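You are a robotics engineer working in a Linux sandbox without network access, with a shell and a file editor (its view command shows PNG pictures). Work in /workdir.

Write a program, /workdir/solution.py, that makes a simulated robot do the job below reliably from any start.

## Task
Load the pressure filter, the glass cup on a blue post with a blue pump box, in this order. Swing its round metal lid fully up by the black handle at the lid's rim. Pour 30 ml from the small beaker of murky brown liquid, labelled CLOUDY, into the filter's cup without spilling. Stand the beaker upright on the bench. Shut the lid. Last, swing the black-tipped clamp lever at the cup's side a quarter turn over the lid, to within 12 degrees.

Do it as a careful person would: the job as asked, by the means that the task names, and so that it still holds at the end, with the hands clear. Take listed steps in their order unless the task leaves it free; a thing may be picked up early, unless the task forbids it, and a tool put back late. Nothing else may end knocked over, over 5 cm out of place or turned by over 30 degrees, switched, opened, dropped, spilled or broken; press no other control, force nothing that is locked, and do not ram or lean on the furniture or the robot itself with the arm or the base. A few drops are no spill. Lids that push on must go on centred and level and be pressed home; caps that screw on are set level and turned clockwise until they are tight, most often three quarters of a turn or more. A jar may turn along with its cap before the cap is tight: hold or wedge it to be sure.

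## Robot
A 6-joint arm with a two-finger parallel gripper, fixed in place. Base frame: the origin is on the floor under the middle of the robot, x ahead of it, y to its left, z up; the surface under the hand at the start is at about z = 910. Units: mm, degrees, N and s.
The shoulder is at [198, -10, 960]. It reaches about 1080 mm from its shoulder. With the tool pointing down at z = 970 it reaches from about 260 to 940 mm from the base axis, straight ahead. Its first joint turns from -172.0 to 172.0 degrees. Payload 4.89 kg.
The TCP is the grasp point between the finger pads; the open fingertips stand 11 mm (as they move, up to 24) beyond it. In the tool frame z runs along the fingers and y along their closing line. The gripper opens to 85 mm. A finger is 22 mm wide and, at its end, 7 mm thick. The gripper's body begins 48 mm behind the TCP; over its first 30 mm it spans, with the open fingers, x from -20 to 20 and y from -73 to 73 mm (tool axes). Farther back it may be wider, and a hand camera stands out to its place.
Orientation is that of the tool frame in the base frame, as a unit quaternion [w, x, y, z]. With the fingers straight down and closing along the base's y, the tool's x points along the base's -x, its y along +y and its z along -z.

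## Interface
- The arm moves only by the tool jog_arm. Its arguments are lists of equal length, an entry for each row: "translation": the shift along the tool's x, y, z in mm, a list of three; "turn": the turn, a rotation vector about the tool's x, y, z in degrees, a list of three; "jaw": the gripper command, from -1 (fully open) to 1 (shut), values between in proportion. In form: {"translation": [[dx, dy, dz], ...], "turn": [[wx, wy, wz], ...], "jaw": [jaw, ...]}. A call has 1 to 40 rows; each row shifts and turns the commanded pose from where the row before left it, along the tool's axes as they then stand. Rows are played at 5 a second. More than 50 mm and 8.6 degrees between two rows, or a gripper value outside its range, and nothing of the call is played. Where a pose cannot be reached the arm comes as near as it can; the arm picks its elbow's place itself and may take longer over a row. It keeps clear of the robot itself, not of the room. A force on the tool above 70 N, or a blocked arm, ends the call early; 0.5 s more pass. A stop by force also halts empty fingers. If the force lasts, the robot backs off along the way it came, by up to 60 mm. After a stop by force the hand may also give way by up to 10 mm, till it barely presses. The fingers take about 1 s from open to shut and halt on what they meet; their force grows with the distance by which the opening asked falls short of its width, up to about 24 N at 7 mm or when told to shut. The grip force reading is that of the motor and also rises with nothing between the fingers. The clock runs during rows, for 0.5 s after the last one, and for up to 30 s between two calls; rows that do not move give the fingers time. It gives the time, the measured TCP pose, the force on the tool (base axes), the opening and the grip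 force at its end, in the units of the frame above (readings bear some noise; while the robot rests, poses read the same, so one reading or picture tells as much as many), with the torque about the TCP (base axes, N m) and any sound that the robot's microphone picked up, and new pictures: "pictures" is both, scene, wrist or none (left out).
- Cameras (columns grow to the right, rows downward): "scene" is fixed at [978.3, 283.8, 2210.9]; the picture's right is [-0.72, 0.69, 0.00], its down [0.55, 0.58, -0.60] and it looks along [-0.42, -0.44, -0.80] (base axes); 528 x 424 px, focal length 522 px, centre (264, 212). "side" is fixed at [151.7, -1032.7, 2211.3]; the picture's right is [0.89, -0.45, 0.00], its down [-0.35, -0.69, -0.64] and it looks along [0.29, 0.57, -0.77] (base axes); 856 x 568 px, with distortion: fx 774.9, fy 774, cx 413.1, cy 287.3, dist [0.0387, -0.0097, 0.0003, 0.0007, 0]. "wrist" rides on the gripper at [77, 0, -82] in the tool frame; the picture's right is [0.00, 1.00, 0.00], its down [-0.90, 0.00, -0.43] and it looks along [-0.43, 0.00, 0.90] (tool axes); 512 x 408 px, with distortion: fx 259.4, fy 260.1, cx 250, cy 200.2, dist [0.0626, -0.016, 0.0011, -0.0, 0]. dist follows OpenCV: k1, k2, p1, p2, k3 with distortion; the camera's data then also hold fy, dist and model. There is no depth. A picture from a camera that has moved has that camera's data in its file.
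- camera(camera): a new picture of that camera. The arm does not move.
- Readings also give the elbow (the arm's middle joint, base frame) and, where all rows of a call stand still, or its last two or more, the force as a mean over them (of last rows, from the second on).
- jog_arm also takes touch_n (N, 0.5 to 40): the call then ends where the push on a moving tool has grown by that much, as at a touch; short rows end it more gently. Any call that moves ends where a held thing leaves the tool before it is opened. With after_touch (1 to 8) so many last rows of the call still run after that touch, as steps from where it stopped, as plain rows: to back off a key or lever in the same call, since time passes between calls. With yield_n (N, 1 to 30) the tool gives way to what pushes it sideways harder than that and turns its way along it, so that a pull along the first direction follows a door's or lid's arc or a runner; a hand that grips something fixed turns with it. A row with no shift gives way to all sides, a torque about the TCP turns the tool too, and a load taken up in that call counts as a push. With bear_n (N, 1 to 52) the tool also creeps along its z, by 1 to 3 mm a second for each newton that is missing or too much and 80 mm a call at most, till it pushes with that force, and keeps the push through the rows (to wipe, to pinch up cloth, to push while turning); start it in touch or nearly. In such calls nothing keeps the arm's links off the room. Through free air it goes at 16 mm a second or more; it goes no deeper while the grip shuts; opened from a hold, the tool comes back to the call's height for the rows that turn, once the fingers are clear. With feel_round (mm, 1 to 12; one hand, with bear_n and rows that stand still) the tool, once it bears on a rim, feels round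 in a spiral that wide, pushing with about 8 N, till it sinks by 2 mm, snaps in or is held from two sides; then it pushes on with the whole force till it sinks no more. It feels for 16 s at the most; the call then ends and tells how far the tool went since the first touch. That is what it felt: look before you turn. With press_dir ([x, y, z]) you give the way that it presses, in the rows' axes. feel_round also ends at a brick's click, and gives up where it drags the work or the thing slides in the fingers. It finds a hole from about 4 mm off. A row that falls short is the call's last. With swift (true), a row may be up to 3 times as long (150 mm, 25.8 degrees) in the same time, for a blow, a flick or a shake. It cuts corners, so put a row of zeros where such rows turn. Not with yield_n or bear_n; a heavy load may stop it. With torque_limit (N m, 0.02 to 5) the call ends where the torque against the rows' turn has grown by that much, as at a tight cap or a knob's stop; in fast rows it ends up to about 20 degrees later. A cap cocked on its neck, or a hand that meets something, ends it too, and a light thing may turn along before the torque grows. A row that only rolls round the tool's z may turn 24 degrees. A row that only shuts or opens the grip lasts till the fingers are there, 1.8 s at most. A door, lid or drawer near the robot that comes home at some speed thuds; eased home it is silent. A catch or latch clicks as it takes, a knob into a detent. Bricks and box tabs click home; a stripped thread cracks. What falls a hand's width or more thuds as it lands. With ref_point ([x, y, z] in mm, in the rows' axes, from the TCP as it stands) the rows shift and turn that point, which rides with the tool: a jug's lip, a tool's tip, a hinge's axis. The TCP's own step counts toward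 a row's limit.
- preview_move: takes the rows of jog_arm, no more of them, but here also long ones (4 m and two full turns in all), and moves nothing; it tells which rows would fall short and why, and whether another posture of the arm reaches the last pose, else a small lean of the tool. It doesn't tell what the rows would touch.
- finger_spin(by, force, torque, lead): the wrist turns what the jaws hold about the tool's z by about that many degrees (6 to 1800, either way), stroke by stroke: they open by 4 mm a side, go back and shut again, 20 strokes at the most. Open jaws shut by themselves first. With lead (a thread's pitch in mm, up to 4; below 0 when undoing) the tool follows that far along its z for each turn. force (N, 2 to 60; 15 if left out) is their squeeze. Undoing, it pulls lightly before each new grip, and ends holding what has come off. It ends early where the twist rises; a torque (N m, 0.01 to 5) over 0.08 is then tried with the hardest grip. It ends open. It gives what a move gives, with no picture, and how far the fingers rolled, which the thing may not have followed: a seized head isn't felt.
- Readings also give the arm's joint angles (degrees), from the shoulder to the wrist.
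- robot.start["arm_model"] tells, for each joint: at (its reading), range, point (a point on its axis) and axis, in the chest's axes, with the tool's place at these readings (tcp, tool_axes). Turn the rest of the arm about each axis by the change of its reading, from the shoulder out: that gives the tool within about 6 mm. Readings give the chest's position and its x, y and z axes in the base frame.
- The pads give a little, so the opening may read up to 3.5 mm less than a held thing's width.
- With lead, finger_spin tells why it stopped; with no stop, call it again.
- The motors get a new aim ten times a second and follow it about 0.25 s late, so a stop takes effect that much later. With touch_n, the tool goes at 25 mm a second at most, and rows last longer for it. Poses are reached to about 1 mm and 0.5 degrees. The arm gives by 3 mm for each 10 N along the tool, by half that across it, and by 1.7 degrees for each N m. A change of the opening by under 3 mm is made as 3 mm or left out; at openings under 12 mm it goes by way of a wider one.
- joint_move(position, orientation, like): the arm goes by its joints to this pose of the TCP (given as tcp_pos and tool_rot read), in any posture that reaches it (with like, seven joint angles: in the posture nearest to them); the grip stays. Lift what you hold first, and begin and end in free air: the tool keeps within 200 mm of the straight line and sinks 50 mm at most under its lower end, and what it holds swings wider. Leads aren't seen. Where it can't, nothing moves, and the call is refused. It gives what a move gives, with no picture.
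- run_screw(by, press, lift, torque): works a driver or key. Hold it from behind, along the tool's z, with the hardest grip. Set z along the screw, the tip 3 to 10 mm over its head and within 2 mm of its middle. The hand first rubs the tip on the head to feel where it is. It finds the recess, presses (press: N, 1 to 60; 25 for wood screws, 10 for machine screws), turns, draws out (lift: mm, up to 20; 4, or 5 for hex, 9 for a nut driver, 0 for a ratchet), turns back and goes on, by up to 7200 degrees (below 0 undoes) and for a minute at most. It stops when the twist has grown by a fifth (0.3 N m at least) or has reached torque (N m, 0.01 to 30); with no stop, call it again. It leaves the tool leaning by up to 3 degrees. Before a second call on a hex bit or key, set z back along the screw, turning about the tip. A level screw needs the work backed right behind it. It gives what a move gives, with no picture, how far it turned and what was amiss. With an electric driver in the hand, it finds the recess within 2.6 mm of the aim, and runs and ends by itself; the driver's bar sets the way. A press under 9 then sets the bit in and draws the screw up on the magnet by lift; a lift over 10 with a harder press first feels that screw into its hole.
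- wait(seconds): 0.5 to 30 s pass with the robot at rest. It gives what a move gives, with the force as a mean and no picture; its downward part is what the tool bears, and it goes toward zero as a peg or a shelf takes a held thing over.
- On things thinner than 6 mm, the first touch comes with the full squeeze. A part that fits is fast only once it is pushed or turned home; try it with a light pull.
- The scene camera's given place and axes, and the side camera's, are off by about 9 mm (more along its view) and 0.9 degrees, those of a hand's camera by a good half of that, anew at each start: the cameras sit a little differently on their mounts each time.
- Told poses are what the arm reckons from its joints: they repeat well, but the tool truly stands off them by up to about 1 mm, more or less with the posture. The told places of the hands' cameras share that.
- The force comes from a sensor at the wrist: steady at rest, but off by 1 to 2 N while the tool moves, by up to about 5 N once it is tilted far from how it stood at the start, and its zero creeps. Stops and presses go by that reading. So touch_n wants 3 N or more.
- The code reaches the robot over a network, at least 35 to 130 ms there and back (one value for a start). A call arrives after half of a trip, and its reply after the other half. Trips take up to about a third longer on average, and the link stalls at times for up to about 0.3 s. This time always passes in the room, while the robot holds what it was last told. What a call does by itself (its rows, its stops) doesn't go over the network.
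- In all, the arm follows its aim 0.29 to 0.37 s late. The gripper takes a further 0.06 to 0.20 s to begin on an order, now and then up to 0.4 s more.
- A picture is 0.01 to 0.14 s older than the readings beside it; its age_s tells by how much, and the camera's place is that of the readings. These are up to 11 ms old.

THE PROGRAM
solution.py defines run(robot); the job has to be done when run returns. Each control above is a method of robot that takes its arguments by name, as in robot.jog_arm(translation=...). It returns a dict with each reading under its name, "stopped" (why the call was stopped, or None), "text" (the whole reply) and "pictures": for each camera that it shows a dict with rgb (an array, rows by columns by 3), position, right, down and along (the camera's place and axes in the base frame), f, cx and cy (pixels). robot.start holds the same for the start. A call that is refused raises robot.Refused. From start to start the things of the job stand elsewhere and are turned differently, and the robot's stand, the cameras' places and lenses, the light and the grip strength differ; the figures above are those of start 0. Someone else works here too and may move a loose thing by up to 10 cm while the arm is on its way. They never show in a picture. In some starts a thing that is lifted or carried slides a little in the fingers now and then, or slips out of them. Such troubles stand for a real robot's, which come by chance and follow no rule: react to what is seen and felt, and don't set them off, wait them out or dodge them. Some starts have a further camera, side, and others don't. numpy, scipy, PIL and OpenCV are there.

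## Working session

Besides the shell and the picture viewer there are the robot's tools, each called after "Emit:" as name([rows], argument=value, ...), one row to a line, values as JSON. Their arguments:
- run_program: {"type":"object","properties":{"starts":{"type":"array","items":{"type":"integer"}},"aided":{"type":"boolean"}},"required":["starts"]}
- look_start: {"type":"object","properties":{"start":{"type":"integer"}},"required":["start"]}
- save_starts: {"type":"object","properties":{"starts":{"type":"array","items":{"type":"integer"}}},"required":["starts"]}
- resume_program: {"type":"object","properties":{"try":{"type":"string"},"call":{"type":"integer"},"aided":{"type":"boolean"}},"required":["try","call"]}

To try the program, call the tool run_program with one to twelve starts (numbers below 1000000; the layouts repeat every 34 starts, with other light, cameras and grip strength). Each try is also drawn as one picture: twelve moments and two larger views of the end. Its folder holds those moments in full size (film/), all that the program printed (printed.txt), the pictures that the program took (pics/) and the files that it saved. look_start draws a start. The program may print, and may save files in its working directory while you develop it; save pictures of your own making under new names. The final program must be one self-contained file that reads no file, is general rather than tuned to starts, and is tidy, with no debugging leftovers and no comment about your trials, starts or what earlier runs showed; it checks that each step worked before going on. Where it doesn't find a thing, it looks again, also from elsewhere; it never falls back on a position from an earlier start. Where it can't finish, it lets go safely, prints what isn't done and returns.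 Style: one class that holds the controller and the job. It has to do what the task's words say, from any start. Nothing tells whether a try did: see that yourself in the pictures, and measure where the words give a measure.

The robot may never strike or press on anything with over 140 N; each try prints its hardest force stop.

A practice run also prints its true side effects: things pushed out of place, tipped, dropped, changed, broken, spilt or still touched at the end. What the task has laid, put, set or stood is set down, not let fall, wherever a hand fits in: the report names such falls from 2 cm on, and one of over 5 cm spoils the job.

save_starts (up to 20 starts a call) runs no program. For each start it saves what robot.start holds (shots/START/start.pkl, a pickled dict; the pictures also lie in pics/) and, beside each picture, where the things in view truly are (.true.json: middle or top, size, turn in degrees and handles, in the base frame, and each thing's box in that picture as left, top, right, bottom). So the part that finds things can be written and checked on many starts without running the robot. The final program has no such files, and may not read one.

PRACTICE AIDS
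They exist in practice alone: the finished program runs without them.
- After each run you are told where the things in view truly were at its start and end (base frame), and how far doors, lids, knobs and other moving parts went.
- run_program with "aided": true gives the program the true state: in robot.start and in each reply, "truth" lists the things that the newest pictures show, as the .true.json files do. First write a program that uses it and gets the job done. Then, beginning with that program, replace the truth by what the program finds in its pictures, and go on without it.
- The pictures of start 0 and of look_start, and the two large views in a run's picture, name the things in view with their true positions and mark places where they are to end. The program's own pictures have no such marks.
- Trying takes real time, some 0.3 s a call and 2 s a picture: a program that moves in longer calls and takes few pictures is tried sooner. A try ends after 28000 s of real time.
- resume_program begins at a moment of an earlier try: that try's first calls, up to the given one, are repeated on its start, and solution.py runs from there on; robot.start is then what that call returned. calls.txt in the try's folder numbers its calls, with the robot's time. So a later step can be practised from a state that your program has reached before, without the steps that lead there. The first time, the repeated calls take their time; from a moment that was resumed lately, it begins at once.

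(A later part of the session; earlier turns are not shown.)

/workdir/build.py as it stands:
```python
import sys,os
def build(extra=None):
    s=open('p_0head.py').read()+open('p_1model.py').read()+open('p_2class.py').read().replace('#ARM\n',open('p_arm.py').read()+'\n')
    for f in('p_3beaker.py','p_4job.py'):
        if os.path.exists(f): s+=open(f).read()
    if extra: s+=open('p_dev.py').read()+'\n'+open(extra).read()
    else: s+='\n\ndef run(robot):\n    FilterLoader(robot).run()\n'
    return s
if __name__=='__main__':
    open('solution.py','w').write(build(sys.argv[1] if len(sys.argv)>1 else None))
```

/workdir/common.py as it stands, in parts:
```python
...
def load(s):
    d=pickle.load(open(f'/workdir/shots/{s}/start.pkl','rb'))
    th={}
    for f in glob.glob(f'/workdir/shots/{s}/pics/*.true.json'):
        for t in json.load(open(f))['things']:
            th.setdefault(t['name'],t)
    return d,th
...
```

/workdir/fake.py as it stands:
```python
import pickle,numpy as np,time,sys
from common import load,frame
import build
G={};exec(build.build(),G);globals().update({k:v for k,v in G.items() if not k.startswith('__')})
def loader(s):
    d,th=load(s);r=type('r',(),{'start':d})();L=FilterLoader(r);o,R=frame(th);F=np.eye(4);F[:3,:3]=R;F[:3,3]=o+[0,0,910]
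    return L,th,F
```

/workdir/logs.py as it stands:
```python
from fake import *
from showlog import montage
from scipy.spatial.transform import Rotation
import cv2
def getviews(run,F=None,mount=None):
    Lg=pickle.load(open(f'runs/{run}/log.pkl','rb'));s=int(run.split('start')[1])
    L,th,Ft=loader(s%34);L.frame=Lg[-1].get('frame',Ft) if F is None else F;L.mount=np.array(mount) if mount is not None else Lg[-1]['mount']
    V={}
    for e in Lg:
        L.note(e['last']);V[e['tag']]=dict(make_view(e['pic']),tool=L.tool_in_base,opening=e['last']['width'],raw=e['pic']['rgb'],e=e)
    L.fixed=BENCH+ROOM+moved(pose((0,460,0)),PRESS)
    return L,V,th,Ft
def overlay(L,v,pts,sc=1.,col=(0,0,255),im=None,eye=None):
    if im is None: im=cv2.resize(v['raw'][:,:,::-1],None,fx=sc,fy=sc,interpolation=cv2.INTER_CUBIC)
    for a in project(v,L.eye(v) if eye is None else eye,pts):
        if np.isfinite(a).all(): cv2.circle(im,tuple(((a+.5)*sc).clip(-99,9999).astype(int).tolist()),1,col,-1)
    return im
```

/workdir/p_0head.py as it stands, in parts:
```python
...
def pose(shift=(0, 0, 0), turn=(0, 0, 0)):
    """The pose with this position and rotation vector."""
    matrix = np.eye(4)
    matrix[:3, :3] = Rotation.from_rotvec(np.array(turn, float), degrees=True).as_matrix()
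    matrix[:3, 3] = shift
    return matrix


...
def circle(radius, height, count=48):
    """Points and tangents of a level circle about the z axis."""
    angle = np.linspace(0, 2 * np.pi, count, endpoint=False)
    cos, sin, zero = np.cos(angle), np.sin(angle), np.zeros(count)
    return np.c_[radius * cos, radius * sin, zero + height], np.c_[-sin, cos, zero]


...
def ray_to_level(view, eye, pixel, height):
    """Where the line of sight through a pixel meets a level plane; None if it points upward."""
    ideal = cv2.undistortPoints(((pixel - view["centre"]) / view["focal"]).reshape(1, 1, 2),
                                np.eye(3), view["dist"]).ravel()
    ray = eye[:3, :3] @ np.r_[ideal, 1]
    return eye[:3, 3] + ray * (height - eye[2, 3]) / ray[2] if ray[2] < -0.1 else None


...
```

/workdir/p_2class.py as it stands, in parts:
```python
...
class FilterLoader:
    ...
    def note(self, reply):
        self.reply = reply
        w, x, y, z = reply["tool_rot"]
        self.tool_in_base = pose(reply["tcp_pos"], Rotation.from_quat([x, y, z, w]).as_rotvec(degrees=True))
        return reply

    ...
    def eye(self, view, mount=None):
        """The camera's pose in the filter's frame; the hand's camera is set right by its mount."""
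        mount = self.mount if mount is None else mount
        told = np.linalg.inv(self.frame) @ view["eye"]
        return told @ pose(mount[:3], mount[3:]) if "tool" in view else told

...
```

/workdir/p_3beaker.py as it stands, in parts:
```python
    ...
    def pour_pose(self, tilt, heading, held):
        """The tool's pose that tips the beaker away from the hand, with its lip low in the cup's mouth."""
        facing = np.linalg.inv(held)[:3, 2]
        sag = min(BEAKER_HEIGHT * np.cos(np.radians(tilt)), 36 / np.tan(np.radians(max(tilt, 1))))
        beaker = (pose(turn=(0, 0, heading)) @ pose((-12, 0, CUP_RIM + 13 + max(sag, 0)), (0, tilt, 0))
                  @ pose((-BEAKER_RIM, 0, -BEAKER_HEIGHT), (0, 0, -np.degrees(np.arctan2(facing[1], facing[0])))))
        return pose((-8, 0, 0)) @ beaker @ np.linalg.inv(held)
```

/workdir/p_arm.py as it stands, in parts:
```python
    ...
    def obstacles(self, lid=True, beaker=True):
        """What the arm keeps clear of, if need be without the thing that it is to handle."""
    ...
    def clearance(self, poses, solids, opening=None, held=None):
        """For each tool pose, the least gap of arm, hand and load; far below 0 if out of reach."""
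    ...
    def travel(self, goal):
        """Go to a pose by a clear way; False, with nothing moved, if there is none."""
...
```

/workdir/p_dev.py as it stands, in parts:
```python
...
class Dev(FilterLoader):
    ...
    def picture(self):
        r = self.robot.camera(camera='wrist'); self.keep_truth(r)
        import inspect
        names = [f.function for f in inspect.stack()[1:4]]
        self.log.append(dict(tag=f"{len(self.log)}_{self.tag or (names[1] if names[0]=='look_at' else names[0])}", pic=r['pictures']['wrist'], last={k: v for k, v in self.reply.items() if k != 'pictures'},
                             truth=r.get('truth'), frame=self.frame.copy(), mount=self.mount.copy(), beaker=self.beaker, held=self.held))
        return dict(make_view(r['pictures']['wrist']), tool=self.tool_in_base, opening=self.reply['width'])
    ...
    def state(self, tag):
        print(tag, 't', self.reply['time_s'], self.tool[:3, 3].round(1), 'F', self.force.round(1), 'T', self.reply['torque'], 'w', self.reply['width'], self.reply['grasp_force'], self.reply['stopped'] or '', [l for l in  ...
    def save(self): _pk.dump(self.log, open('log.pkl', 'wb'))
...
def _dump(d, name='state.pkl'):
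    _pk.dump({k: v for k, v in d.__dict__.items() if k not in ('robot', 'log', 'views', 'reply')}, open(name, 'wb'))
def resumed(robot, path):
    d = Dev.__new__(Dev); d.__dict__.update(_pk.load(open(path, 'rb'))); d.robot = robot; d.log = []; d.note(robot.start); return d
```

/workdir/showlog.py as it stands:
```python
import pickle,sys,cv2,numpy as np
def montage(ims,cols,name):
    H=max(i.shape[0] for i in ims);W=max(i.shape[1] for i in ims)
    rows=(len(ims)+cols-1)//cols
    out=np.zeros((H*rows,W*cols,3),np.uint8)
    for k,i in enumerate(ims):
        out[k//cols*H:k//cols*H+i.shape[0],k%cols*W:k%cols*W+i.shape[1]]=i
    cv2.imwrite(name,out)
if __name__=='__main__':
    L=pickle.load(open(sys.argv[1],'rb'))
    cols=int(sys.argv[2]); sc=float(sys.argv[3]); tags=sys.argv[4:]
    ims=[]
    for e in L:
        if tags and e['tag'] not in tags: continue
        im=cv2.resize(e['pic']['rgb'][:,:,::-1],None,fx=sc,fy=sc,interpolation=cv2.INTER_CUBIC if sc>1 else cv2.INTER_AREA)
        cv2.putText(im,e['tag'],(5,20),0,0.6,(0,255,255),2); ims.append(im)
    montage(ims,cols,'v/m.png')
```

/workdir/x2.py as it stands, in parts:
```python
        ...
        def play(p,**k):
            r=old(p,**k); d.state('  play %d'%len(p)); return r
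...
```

View /workdir/v/m.png

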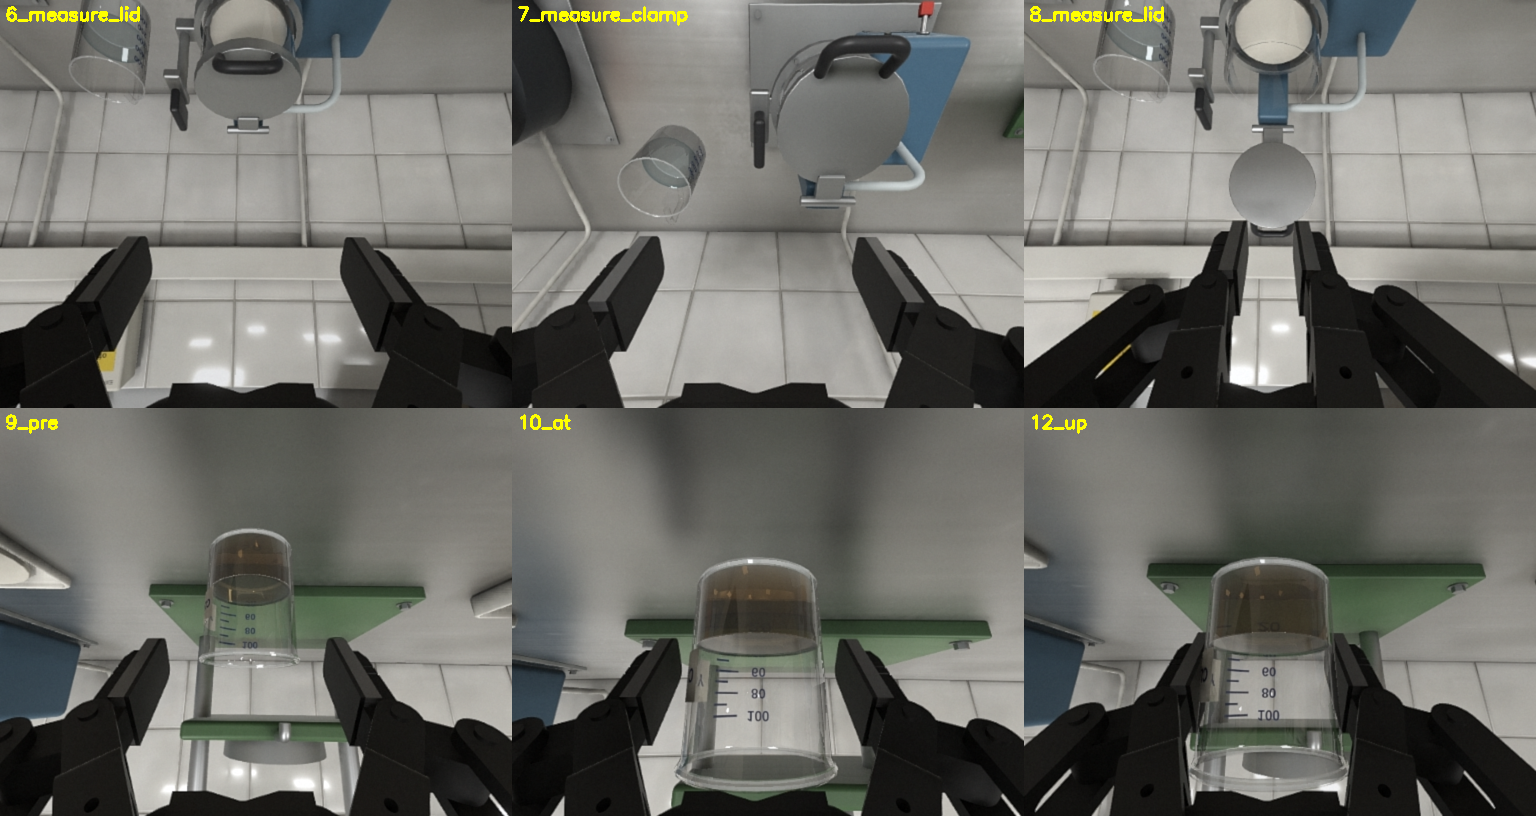

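```bash
cd /workdir && cat > x3.py <<'EOF'
def run(robot):
    d=resumed(robot,'/workdir/runs/005_start1/state.pkl')
    try:
        solids=d.obstacles()
        for h in range(-120,1,15):
            print(h,[int(x) for x in d.clearance([d.pour_pose(t,h,d.held) for t in (0,20,40,60,70,80,85,90)],solids,53,d.held)])
        h=-60
        print(d.travel(pose((0,0,15))@d.pour_pose(0,h,d.held)))
        d.tag='over';d.picture();d.state('over')
        print({k:v for k,v in d.T['small beaker'].items() if k!='box'},{k:v for k,v in d.T['filter cup'].items() if k!='box'})
        d.play([d.pour_pose(t,h,d.held) for t in np.arange(0,50.1,2.5)])
        d.tag='t50';d.picture();d.state('t50')
        t0=50
        for t1 in (58,62,65,68,71,74,77):
            d.play([d.pour_pose(t,h,d.held) for t in np.arange(t0+.5,t1+.1,.5)]);t0=t1
            d.tag=f't{t1}';d.picture();d.state(d.tag)
            d.note(robot.wait(seconds=2));d.tag=f'w{t1}';d.picture()
        print(d.reply['text'])
        d.play([d.pour_pose(t,h,d.held) for t in np.linspace(t1,0,25)])
        d.note(robot.wait(seconds=2));d.tag='back';d.picture()
        print({k:v for k,v in d.T['small beaker'].items() if k!='box'},{k:v for k,v in d.T['filter cup'].items() if k!='box'})
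        _dump(d)
    finally: d.save()
EOF
python3 build.py x3.py
```

```text
(no output)
```

Emit:
resume_program(try="005_start1", call=34, aided=true)

```text
start 1: the program ran to its end; ended at 138 s after 35 calls; force stops 0; side effects: spilled 4 ml or g; beaker is still touched; something was spilt; picture: runs/006_start1/film.png
truly, at the start (base frame, mm): lid of the pressure filter middle [619.0, 230.0, 1147.0], turned to -0.0 degrees (shut 0.0, open 100.0); small beaker middle [439.0, 660.0, 946.0], turned 76.0 degrees; filter cup middle [620.0, 230.0, 1109.0], turned -90.0 degrees; extraction bench worktop top [638.0, 975.0, 910.0], turned -90.0 degrees; lid clamp of the pressure filter middle [615.0, 167.0, 1164.0], turned to 0.0 degrees (shut 0.0, open 90.0); head of the copper still middle [600.0, -241.0, 1204.0], turned to -0.0 degrees (shut 0.0, open 92.0)
truly, at the end (base frame, mm): lid of the pressure filter middle [697.0, 230.0, 1218.0], turned to 100.0 degrees (shut 0.0, open 100.0); small beaker middle [593.0, 265.0, 1189.0], turned 13.0 degrees; filter cup middle [620.0, 230.0, 1109.0], turned -90.0 degrees; extraction bench worktop top [638.0, 975.0, 910.0], turned -90.0 degrees; lid clamp of the pressure filter middle [615.0, 167.0, 1164.0], turned to 0.0 degrees (shut 0.0, open 90.0); filter pad middle [619.0, 229.0, 1088.0], turned -137.0 degrees; pump switch of the pressure filter middle [551.0, 355.0, 971.0], turned to -0.0 degrees (shut 0.0, open 50.0); filter pad tray middle [441.0, 430.0, 914.0], turned 90.0 degrees; measuring jug middle [771.0, 20.0, 975.0], turned -180.0 degrees; filter pad middle [441.0, 471.0, 916.0], turned 90.0 degrees; small beaker middle [446.0, -20.0, 946.0], turned 90.0 degrees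; platen of the peel press middle [640.0, 690.0, 1192.0], slid to 0.0 (shut 0.0, open 100.0)
truly, parts that move: lid of the pressure filter turns from 0 (shut) to 100 (open) degrees: -0 at the start, -0 to 100 on the way, 100 at the end; lid clamp of the pressure filter turns from 0 (shut) to 90 (open) degrees: 0 at the start, 0 to 0 on the way, 0 at the end; head of the copper still turns from 0 (shut) to 92 (open) degrees: -0 at the start, -0 to -0 on the way, -0 at the end; pump switch of the pressure filter turns from 0 (shut) to 50 (open) degrees: -0 at the start, -0 to -0 on the way, -0 at the end; power dial of the extraction isolator turns from 0 (shut) to 90 (open) degrees: 90 at the start, 90 to 90 on the way, 90 at the end; platen of the peel press slides from 0 (shut) to 100 (open) mm: 0 at the start, 0 to 0 on the way, 0 at the end; handwheel of the peel press turns from 0 (shut) to 1080 (open) degrees: 0 at the start, 0 to 0 on the way, 0 at the end; top right extraction bench drawer slides from 0 (shut) to 475 (open) mm: 0 at the start, 0 to 0 on the way, 0 at the end
-120 [-999, -10, -7, 1, 5, 8, 10, 11]
-105 [0, 3, 2, 5, 7, 9, 10, 4]
-90 [13, 14, 10, 11, 10, 9, 8, 3]
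-75 [13, 14, 12, 13, 15, 12, 9, 3]
-60 [13, 14, 14, 14, 16, 14, 13, 6]
-45 [13, 14, 15, 15, 16, 14, 13, 4]
-30 [13, 14, 16, 16, 16, 10, 3, -6]
-15 [13, 14, 17, 17, 16, 5, -3, -14]
0 [13, 14, 17, 17, 16, 3, -5, -16]
True
over t 88.9 [-25.2  35.3 297.3] F [1.  1.1 0.1] T [0.03, 0.22, -0.15] w 53.3 35.7  []
{'name': 'small beaker', 'centre': [446.0, -20.0, 946.0], 'size': [57.0, 54.0, 72.0], 'yaw': 90.0, 'tilt': 0, 'foot_top_z': [910.0, 982.0]} {'name': 'filter cup', 'centre': [620.0, 230.0, 1109.0], 'size': [92.0, 88.0, 60.0], 'yaw': -90.0, 'tilt': 0, 'foot_top_z': [1078.0, 1139.0]}
t50 t 94.0 [-33.4  46.8 274.7] F [-0.  -1.1 -1.4] T [0.13, -0.03, 0.0] w 53.3 35.6  []
t58 t 98.0 [-34.   45.9 271.7] F [-0.2 -1.  -1.1] T [0.13, -0.04, -0.03] w 53.3 35.1  []
t62 t 103.2 [-34.2  45.2 272.1] F [ 0.2 -1.2 -1.3] T [0.15, -0.01, -0.02] w 53.3 35.3  []
t65 t 107.9 [-33.1  45.9 270.3] F [-0.4 -1.7 -1.6] T [0.23, -0.08, -0.05] w 53.3 35.1  []
t68 t 112.7 [-33.4  44.1 271.7] F [-0.6 -1.3 -1. ] T [0.14, -0.11, -0.07] w 53.3 35.0  []
t71 t 117.4 [-32.   43.3 270.7] F [-0.5 -1.2 -1.2] T [0.13, -0.1, -0.1] w 53.3 34.8  []
t74 t 122.2 [-32.1  43.2 271.9] F [-0.6 -1.3 -1.3] T [0.14, -0.11, -0.09] w 53.3 35.1  []
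t77 t 126.9 [-31.7  41.8 269.7] F [-1.3 -1.6 -1. ] T [0.19, -0.21, -0.17] w 53.3 35.1  []
time_s: 129.6
tcp_pos: [588.5, 272.4, 1180.2]
tool_rot: [-0.241, 0.484, 0.83, 0.139]
contact_force: [-1.2, -1.8, -0.6]
mean force: [-1.29, -1.85, -0.78]
torque: [0.18, -0.22, -0.18]
width: 53.3
grasp_force: 35.2
joint angles: [2.5, 15.4, 0.0, 68.3, 67.7, 61.6, 59.0]
elbow: [173.1, 12.0, 1369.8]
chest position: [-0.0, -0.1, 960.0]
chest axes: [[1.0, 0.0, 0.0], [0.0, 1.0, 0.0], [0.0, 0.0, 1.0]]
{'name': 'small beaker', 'centre': [446.0, -20.0, 946.0], 'size': [57.0, 54.0, 72.0], 'yaw': 90.0, 'tilt': 0, 'foot_top_z': [910.0, 982.0]} {'name': 'filter cup', 'centre': [620.0, 230.0, 1109.0], 'size': [92.0, 88.0, 60.0], 'yaw': -90.0, 'tilt': 0, 'foot_top_z': [1078.0, 1139.0]}
```

```bash
cd /workdir && python3 -c "
import pickle
L=pickle.load(open('runs/006_start1/log.pkl','rb'))
print([e['tag'] for e in L])
for t in L[3]['truth']:
    if t['name'] in('small beaker','filter cup'): print(t)
"; python3 showlog.py runs/006_start1/log.pkl 4 0.9 0_over 1_t50 2_t58 4_t62 6_t65 7_w65 8_t68 10_t71 12_t74 14_t77 15_w77 16_back
```

```text
['0_over', '1_t50', '2_t58', '3_w58', '4_t62', '5_w62', '6_t65', '7_w65', '8_t68', '9_w68', '10_t71', '11_w71', '12_t74', '13_w74', '14_t77', '15_w77', '16_back']
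{'name': 'small beaker', 'centre': [584.0, 280.0, 1178.0], 'size': [57.0, 54.0, 72.0], 'yaw': 21.0, 'tilt': 58, 'foot_top_z': [1130.0, 1226.0]}
{'name': 'filter cup', 'centre': [620.0, 230.0, 1109.0], 'size': [92.0, 88.0, 60.0], 'yaw': -90.0, 'tilt': 0, 'foot_top_z': [1078.0, 1139.0]}
{'name': 'small beaker', 'centre': [446.0, -20.0, 946.0], 'size': [57.0, 54.0, 72.0], 'yaw': 90.0, 'tilt': 0, 'foot_top_z': [910.0, 982.0]}
```

View /workdir/v/m.png

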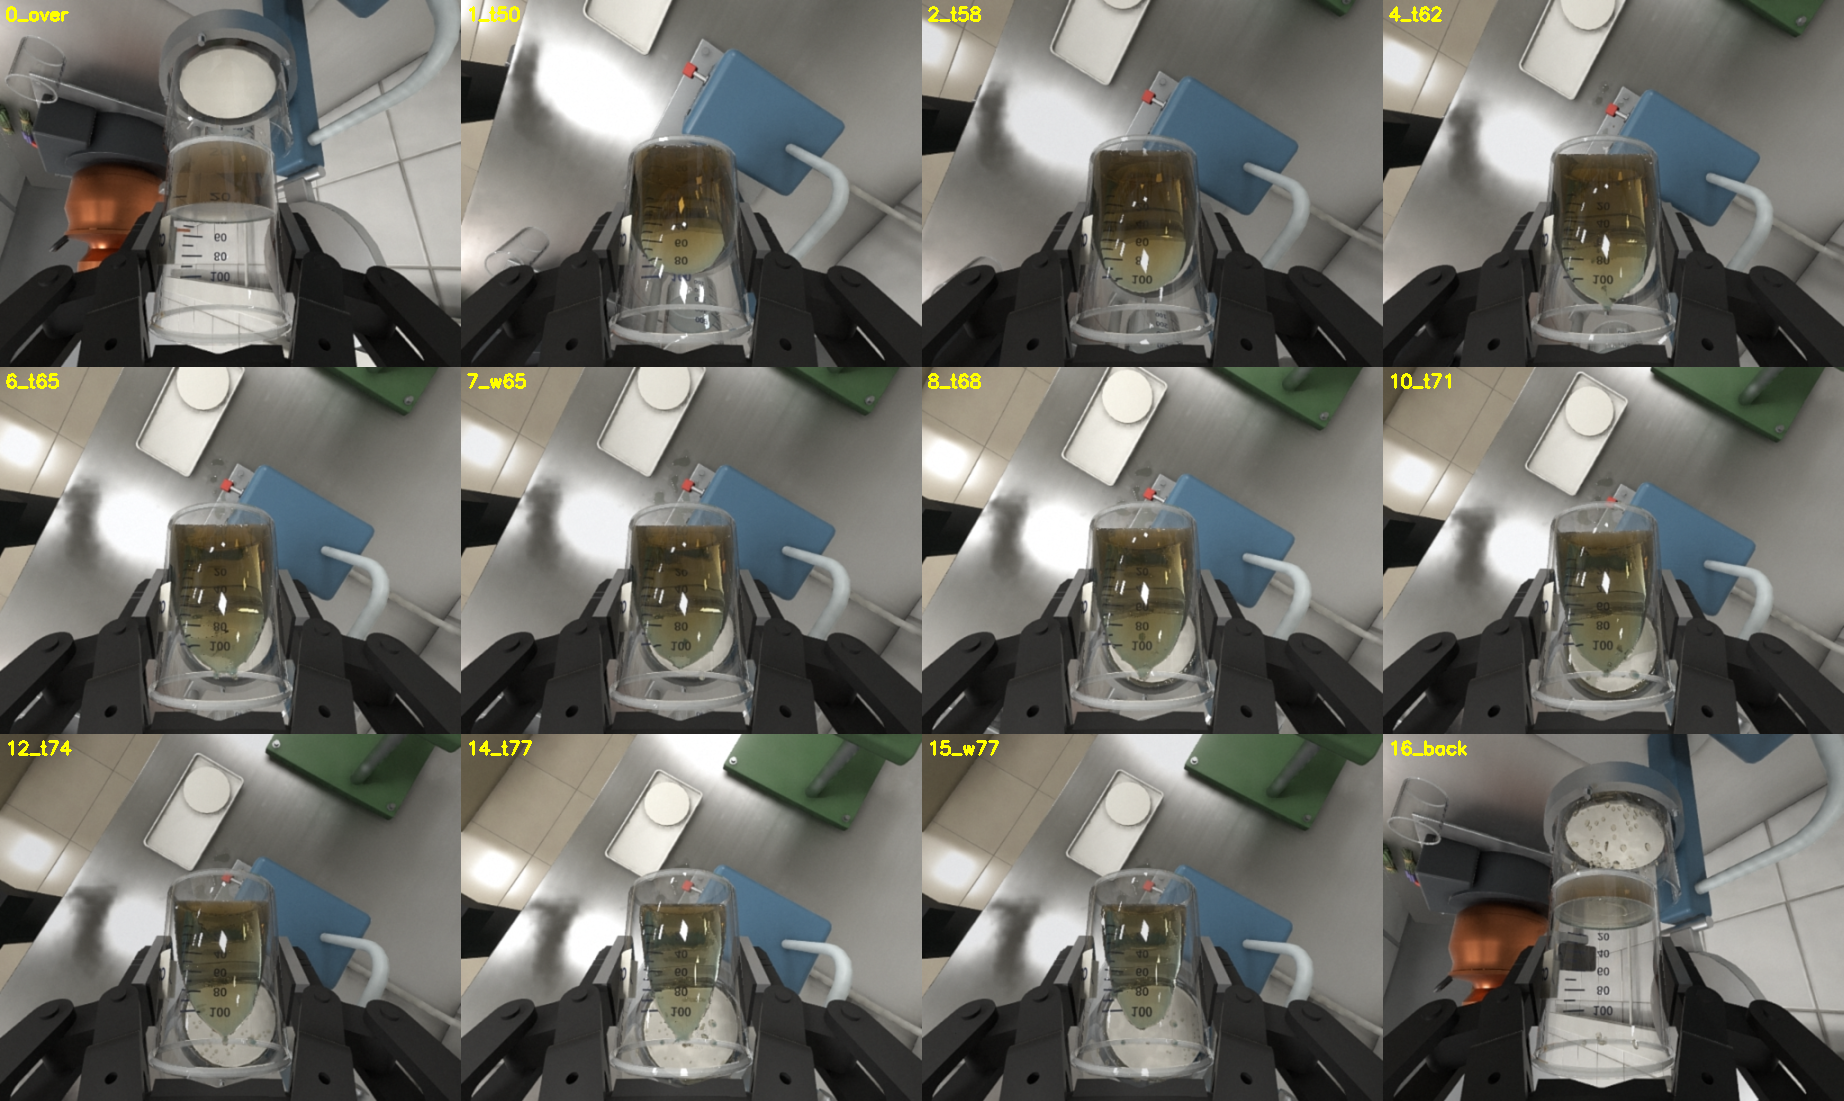

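View /workdir/runs/006_start1/film.png

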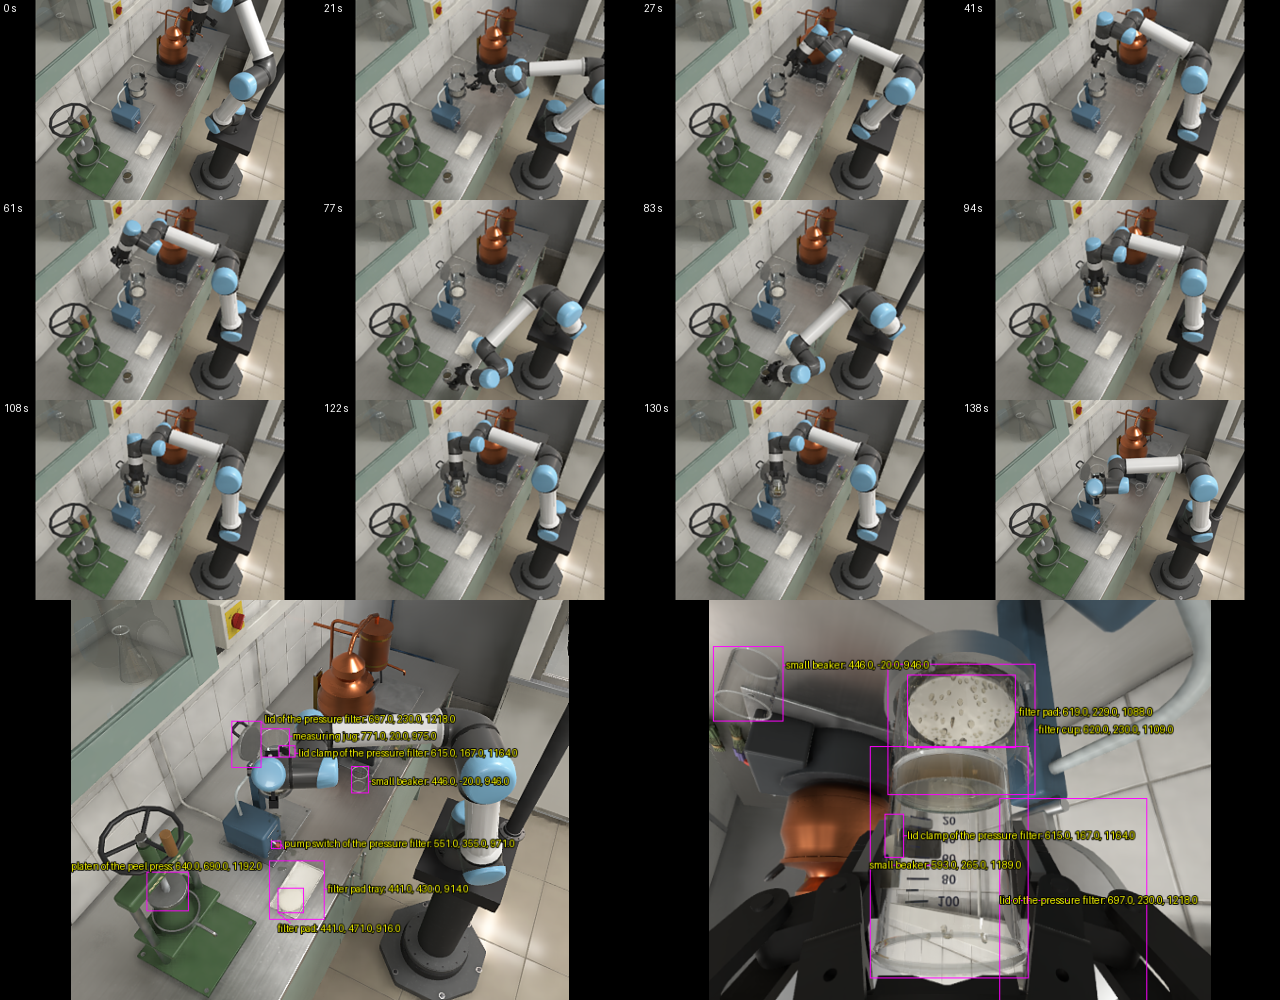

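```bash
cd /workdir && ls runs/006_start1/film runs/006_start1 && python3 -c "
import pickle,cv2,numpy as np
from showlog import montage
L=pickle.load(open('runs/006_start1/log.pkl','rb'))
ims=[]
for e in L:
    if e['tag'] in ('3_w58','4_t62','5_w62','6_t65','8_t68','10_t71','14_t77','16_back'):
        im=e['pic']['rgb'][::-1,::-1,::-1][0:400,170:360]
        im=cv2.resize(im,None,fx=2.4,fy=2.4,interpolation=cv2.INTER_CUBIC);cv2.putText(im,e['tag'],(5,20),0,0.6,(0,255,255),2);ims.append(im)
montage(ims,4,'v/m.png')
"
```

```text
runs/006_start1:
calls.txt
film
film.png
log.pkl
pics
printed.txt
solution.py
state.pkl

runs/006_start1/film:
00_0s.png
01_21s.png
02_27s.png
03_41s.png
04_61s.png
05_77s.png
06_83s.png
07_94s.png
08_108s.png
09_122s.png
10_130s.png
11_138s.png
```

View /workdir/v/m.png

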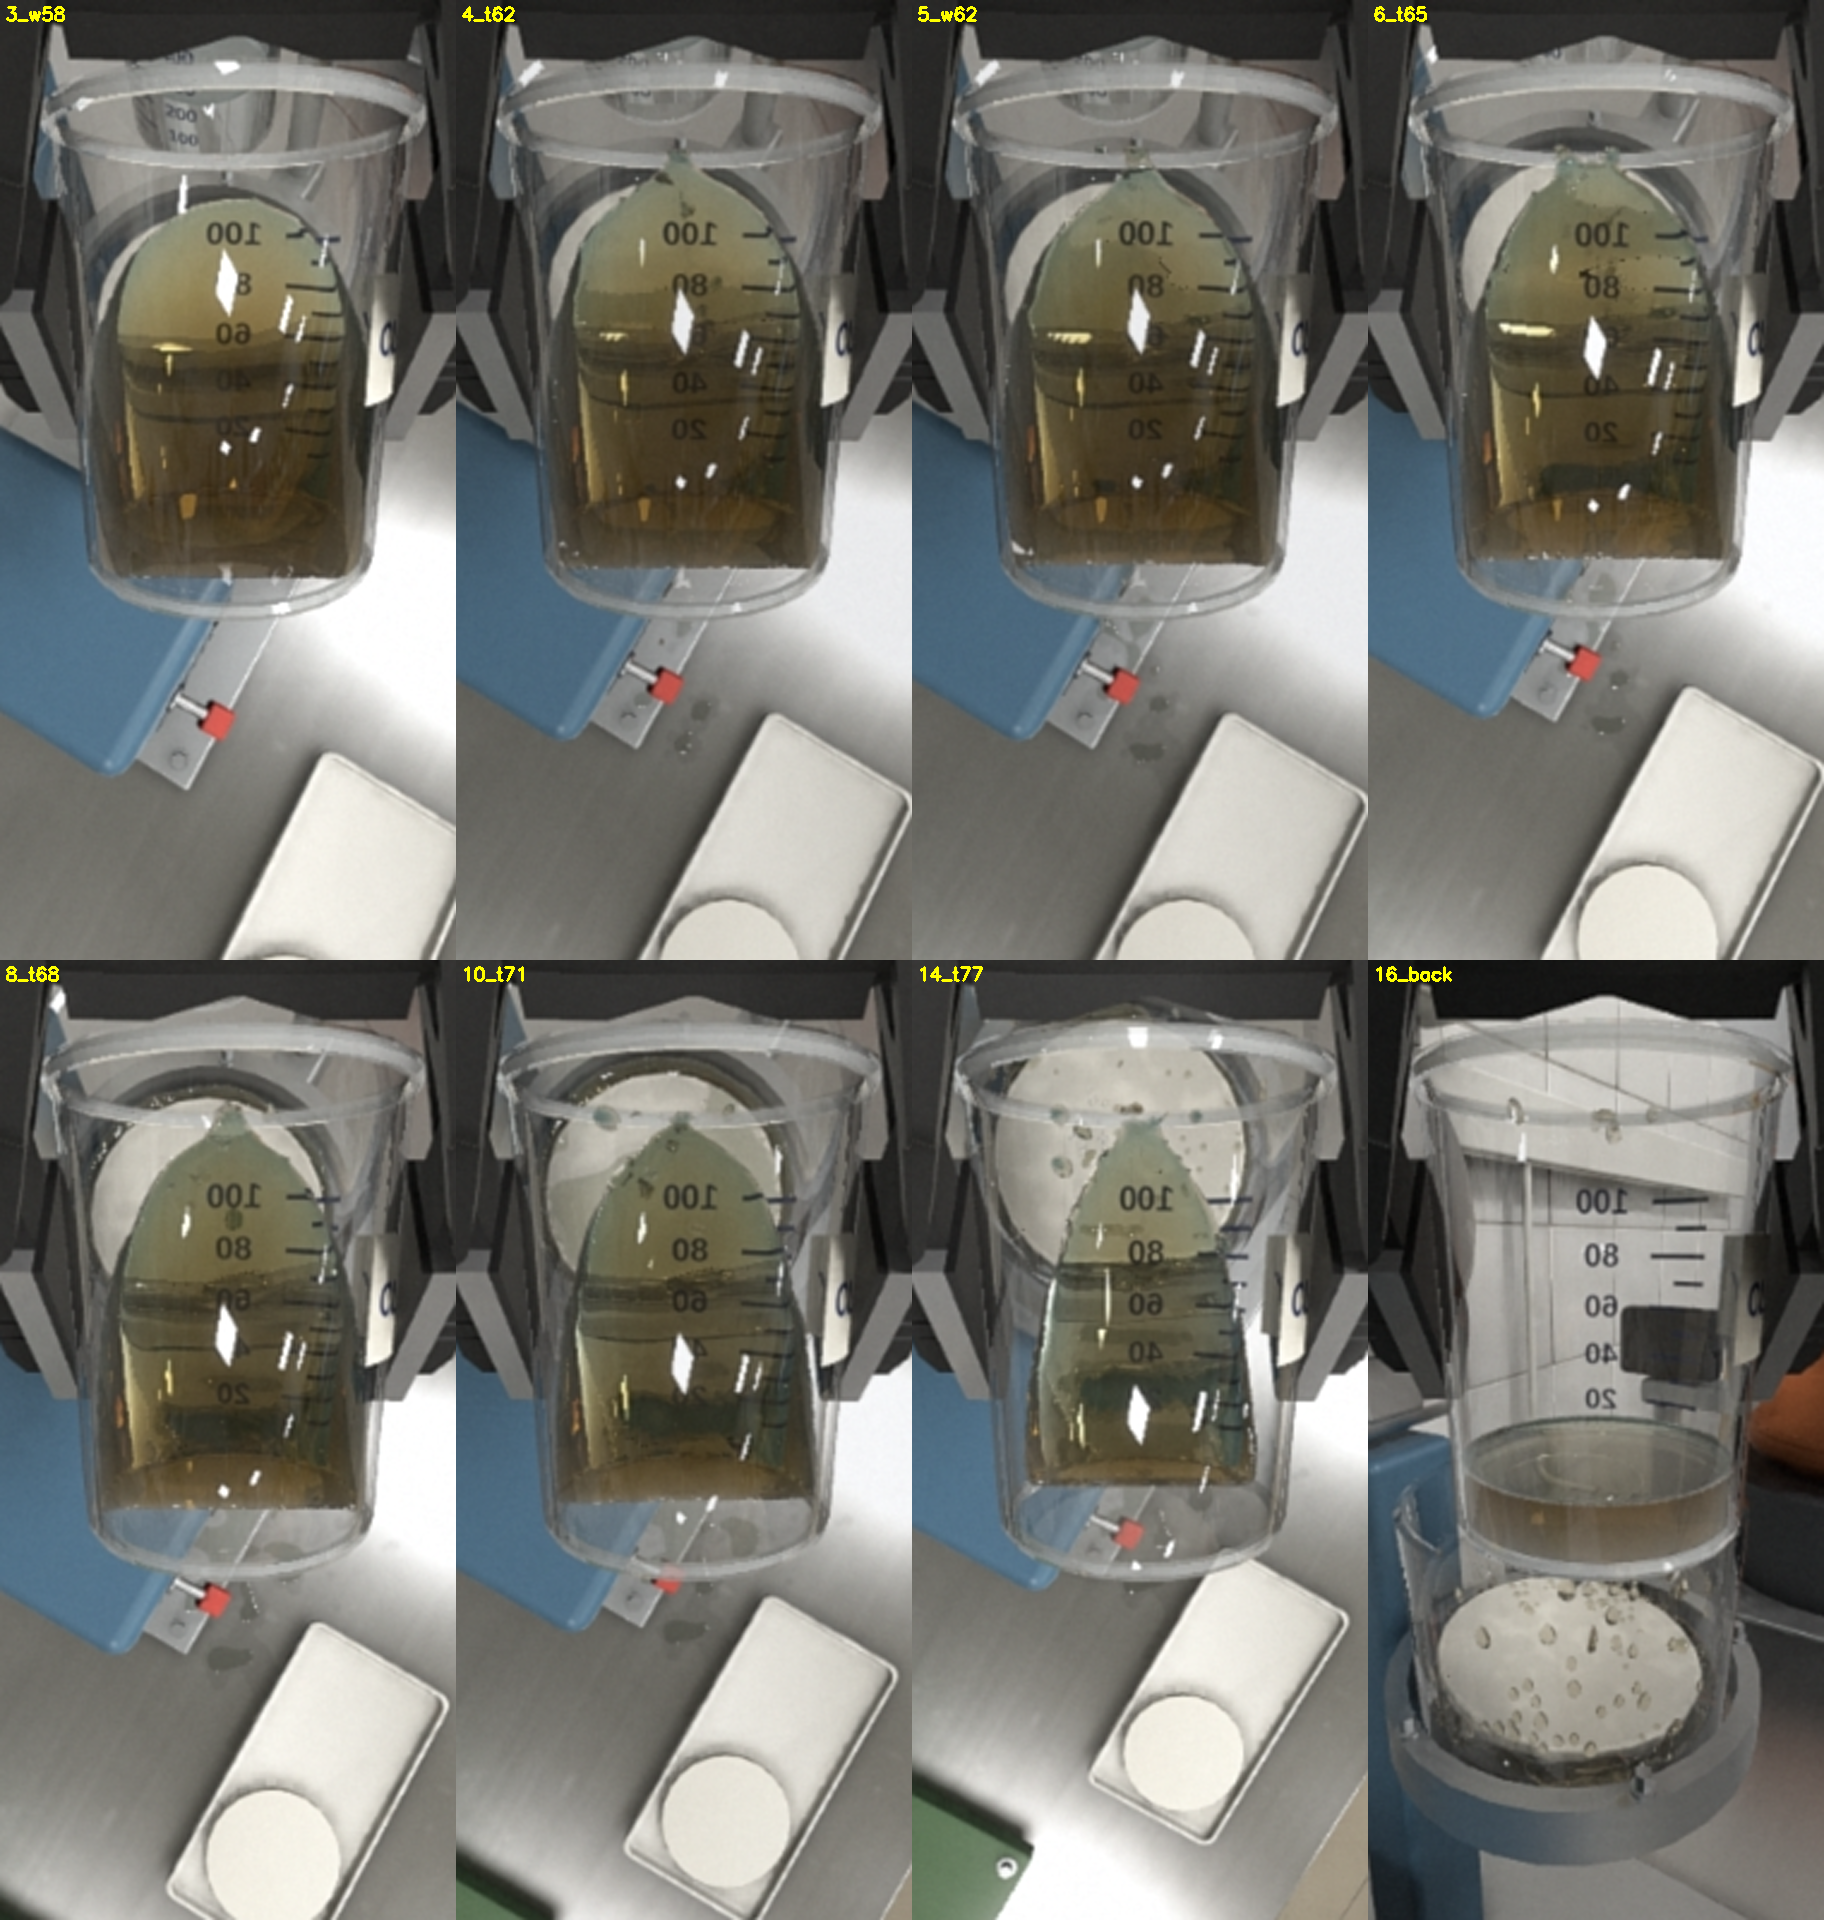

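```bash
cd /workdir
sed -n 33,42p runs/006_start1/calls.txt; cat > t9.py <<'EOF'
from logs import *
L,V,th,F=getviews('006_start1')
v=V['6_t65'];eye=L.eye(v)
for px,py in ((1607-1368,722),(1618-1368,679),(1600-1368,590),(1598-1368,622)):
    u=359-px/2.4;w=407-py/2.4
    p=ray_to_level(v,eye,np.array([u,w]),0);print(p.round(),(p[:2]@[np.cos(np.radians(-60)),np.sin(np.radians(-60))]).round())
EOF
python3 t9.py
cat > x3.py <<'EOF'
def run(robot):
    d=resumed(robot,'/workdir/runs/005_start1/state.pkl')
    try:
        h=-60
        P=lambda ts:[d.pour_pose(t,h,d.held) for t in ts]
        d.play(P([52,54,55,55,55,55,55]))
        d.play(P([59,63,67,71,75,77,77,77,77,77,77,72,66,60,55,52,50]))
        d.tag='a';d.picture()
        d.play(P(np.linspace(50,0,18)))
        d.note(robot.wait(seconds=2));d.tag='back';d.picture()
    finally: d.save()
EOF
python3 build.py x3.py
```

```text
33 83.4 s jog_arm
34 83.5 s camera
35 88.9 s jog_arm
36 89.0 s camera
37 94.0 s jog_arm
38 94.1 s camera
39 98.0 s jog_arm
40 98.1 s camera
41 100.7 s wait
42 100.8 s camera
[-84. 168.   0.] -188.0
[-78. 144.   0.] -164.0
[-43. 105.   0.] -113.0
[-51. 122.   0.] -131.0
```

Emit:
resume_program(try="006_start1", call=37)

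```text
start 1: the program ran to its end; ended at 107 s after 6 calls; force stops 0; side effects: beaker is still touched; picture: runs/007_start1/film.png
truly, at the start (base frame, mm): lid of the pressure filter middle [619.0, 230.0, 1147.0], turned to -0.0 degrees (shut 0.0, open 100.0); small beaker middle [439.0, 660.0, 946.0], turned 76.0 degrees; filter cup middle [620.0, 230.0, 1109.0], turned -90.0 degrees; extraction bench worktop top [638.0, 975.0, 910.0], turned -90.0 degrees; lid clamp of the pressure filter middle [615.0, 167.0, 1164.0], turned to 0.0 degrees (shut 0.0, open 90.0); head of the copper still middle [600.0, -241.0, 1204.0], turned to -0.0 degrees (shut 0.0, open 92.0)
truly, at the end (base frame, mm): lid of the pressure filter middle [697.0, 230.0, 1218.0], turned to 100.0 degrees (shut 0.0, open 100.0); small beaker middle [592.0, 265.0, 1188.0], turned 14.0 degrees; filter cup middle [620.0, 230.0, 1109.0], turned -90.0 degrees; extraction bench worktop top [638.0, 975.0, 910.0], turned -90.0 degrees; lid clamp of the pressure filter middle [615.0, 167.0, 1164.0], turned to 0.0 degrees (shut 0.0, open 90.0); filter pad middle [620.0, 230.0, 1087.0], turned 90.0 degrees; pump switch of the pressure filter middle [551.0, 355.0, 971.0], turned to -0.0 degrees (shut 0.0, open 50.0); filter pad tray middle [441.0, 430.0, 914.0], turned 90.0 degrees; measuring jug middle [771.0, 20.0, 975.0], turned -180.0 degrees; filter pad middle [441.0, 471.0, 916.0], turned 90.0 degrees; small beaker middle [446.0, -20.0, 946.0], turned 90.0 degrees; platen of the peel press middle [640.0, 690.0, 1192.0], slid to 0.0 (shut 0.0, open 100.0)
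truly, parts that move: lid of the pressure filter turns from 0 (shut) to 100 (open) degrees: -0 at the start, -0 to 100 on the way, 100 at the end; lid clamp of the pressure filter turns from 0 (shut) to 90 (open) degrees: 0 at the start, 0 to 0 on the way, 0 at the end; head of the copper still turns from 0 (shut) to 92 (open) degrees: -0 at the start, -0 to -0 on the way, -0 at the end; platen of the peel press slides from 0 (shut) to 100 (open) mm: 0 at the start, 0 to 0 on the way, 0 at the end; pump switch of the pressure filter turns from 0 (shut) to 50 (open) degrees: -0 at the start, -0 to -0 on the way, -0 at the end; top right extraction bench drawer slides from 0 (shut) to 475 (open) mm: 0 at the start, 0 to 0 on the way, 0 at the end; handwheel of the peel press turns from 0 (shut) to 1080 (open) degrees: 0 at the start, 0 to 0 on the way, 0 at the end; crank of the resin mill turns from 0 (shut) to 360 (open) degrees: 0 at the start, 0 to 0 on the way, 0 at the end
```

```bash
cd /workdir; python3 showlog.py runs/007_start1/log.pkl 2 1.7
```

```text
(no output)
```

View /workdir/v/m.png

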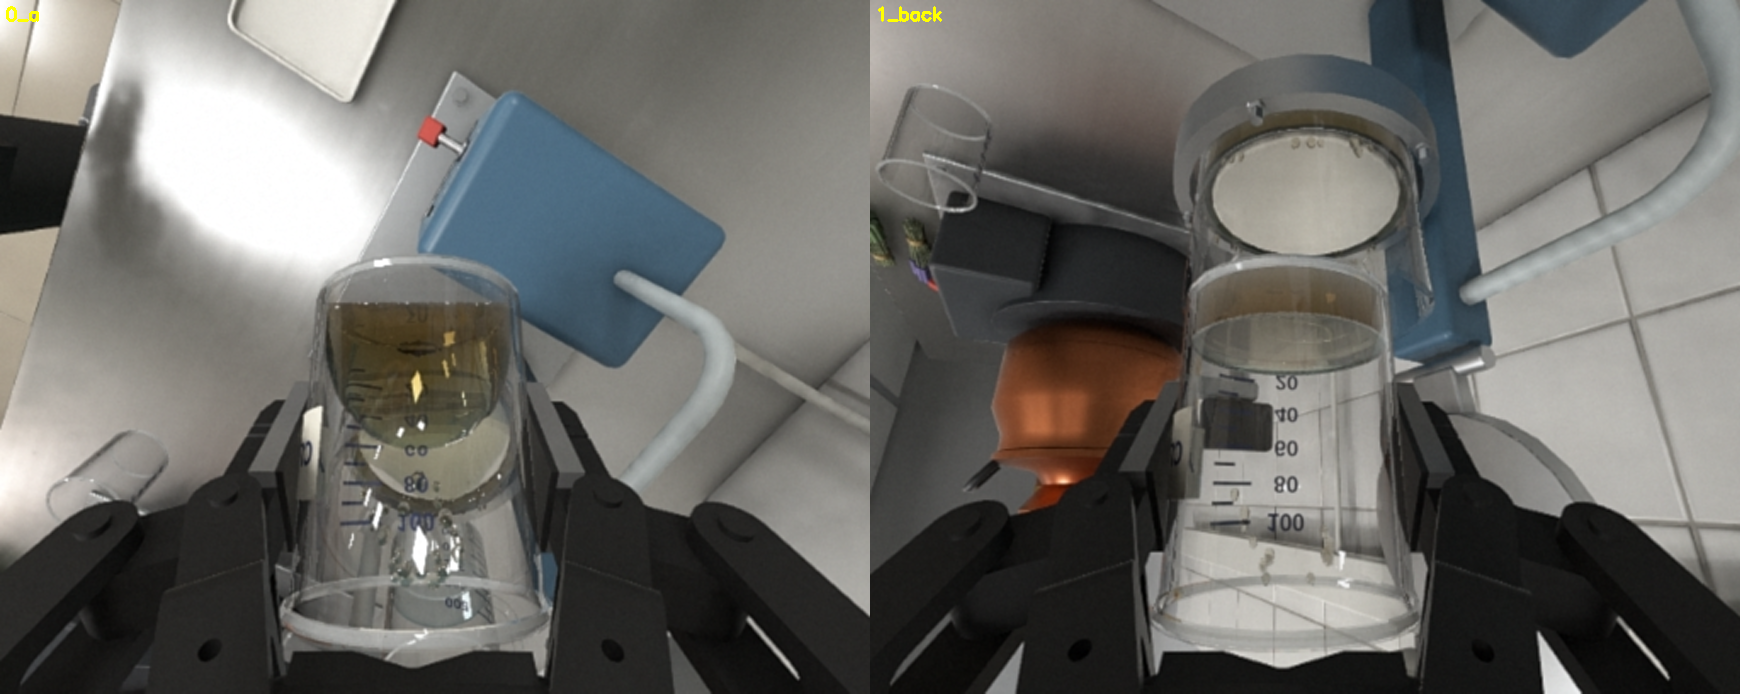

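```bash
cd /workdir && cat > t9.py <<'EOF'
from logs import *
ims=[]
for run,tag in (('005_start1','10_at'),('006_start1','0_over'),('007_start1','1_back')):
    L,V,th,F=getviews(run)
    v=V[tag];e=v['e']
    if e['held'] is None: B=pose(e['beaker'])
    else: B=np.linalg.inv(L.frame)@v['tool']@e['held']
    eye=np.linalg.inv(B)@L.eye(v);print(eye[:3,3].round(1))
    sc=3.4
    im=overlay(L,v,np.r_[circle(27.5,71.8)[0],circle(25.9,2)[0]],sc,eye=eye)
    im=im[int(130*sc):int(400*sc),int(150*sc):int(330*sc)][::-1,::-1]
    ims.append(im)
montage(ims,3,'v/m.png')
EOF
python3 t9.py
```

```text
[-110.1    1.4   50.9]
[-110.8    1.5   51.3]
[-111.     1.6   51.6]
```

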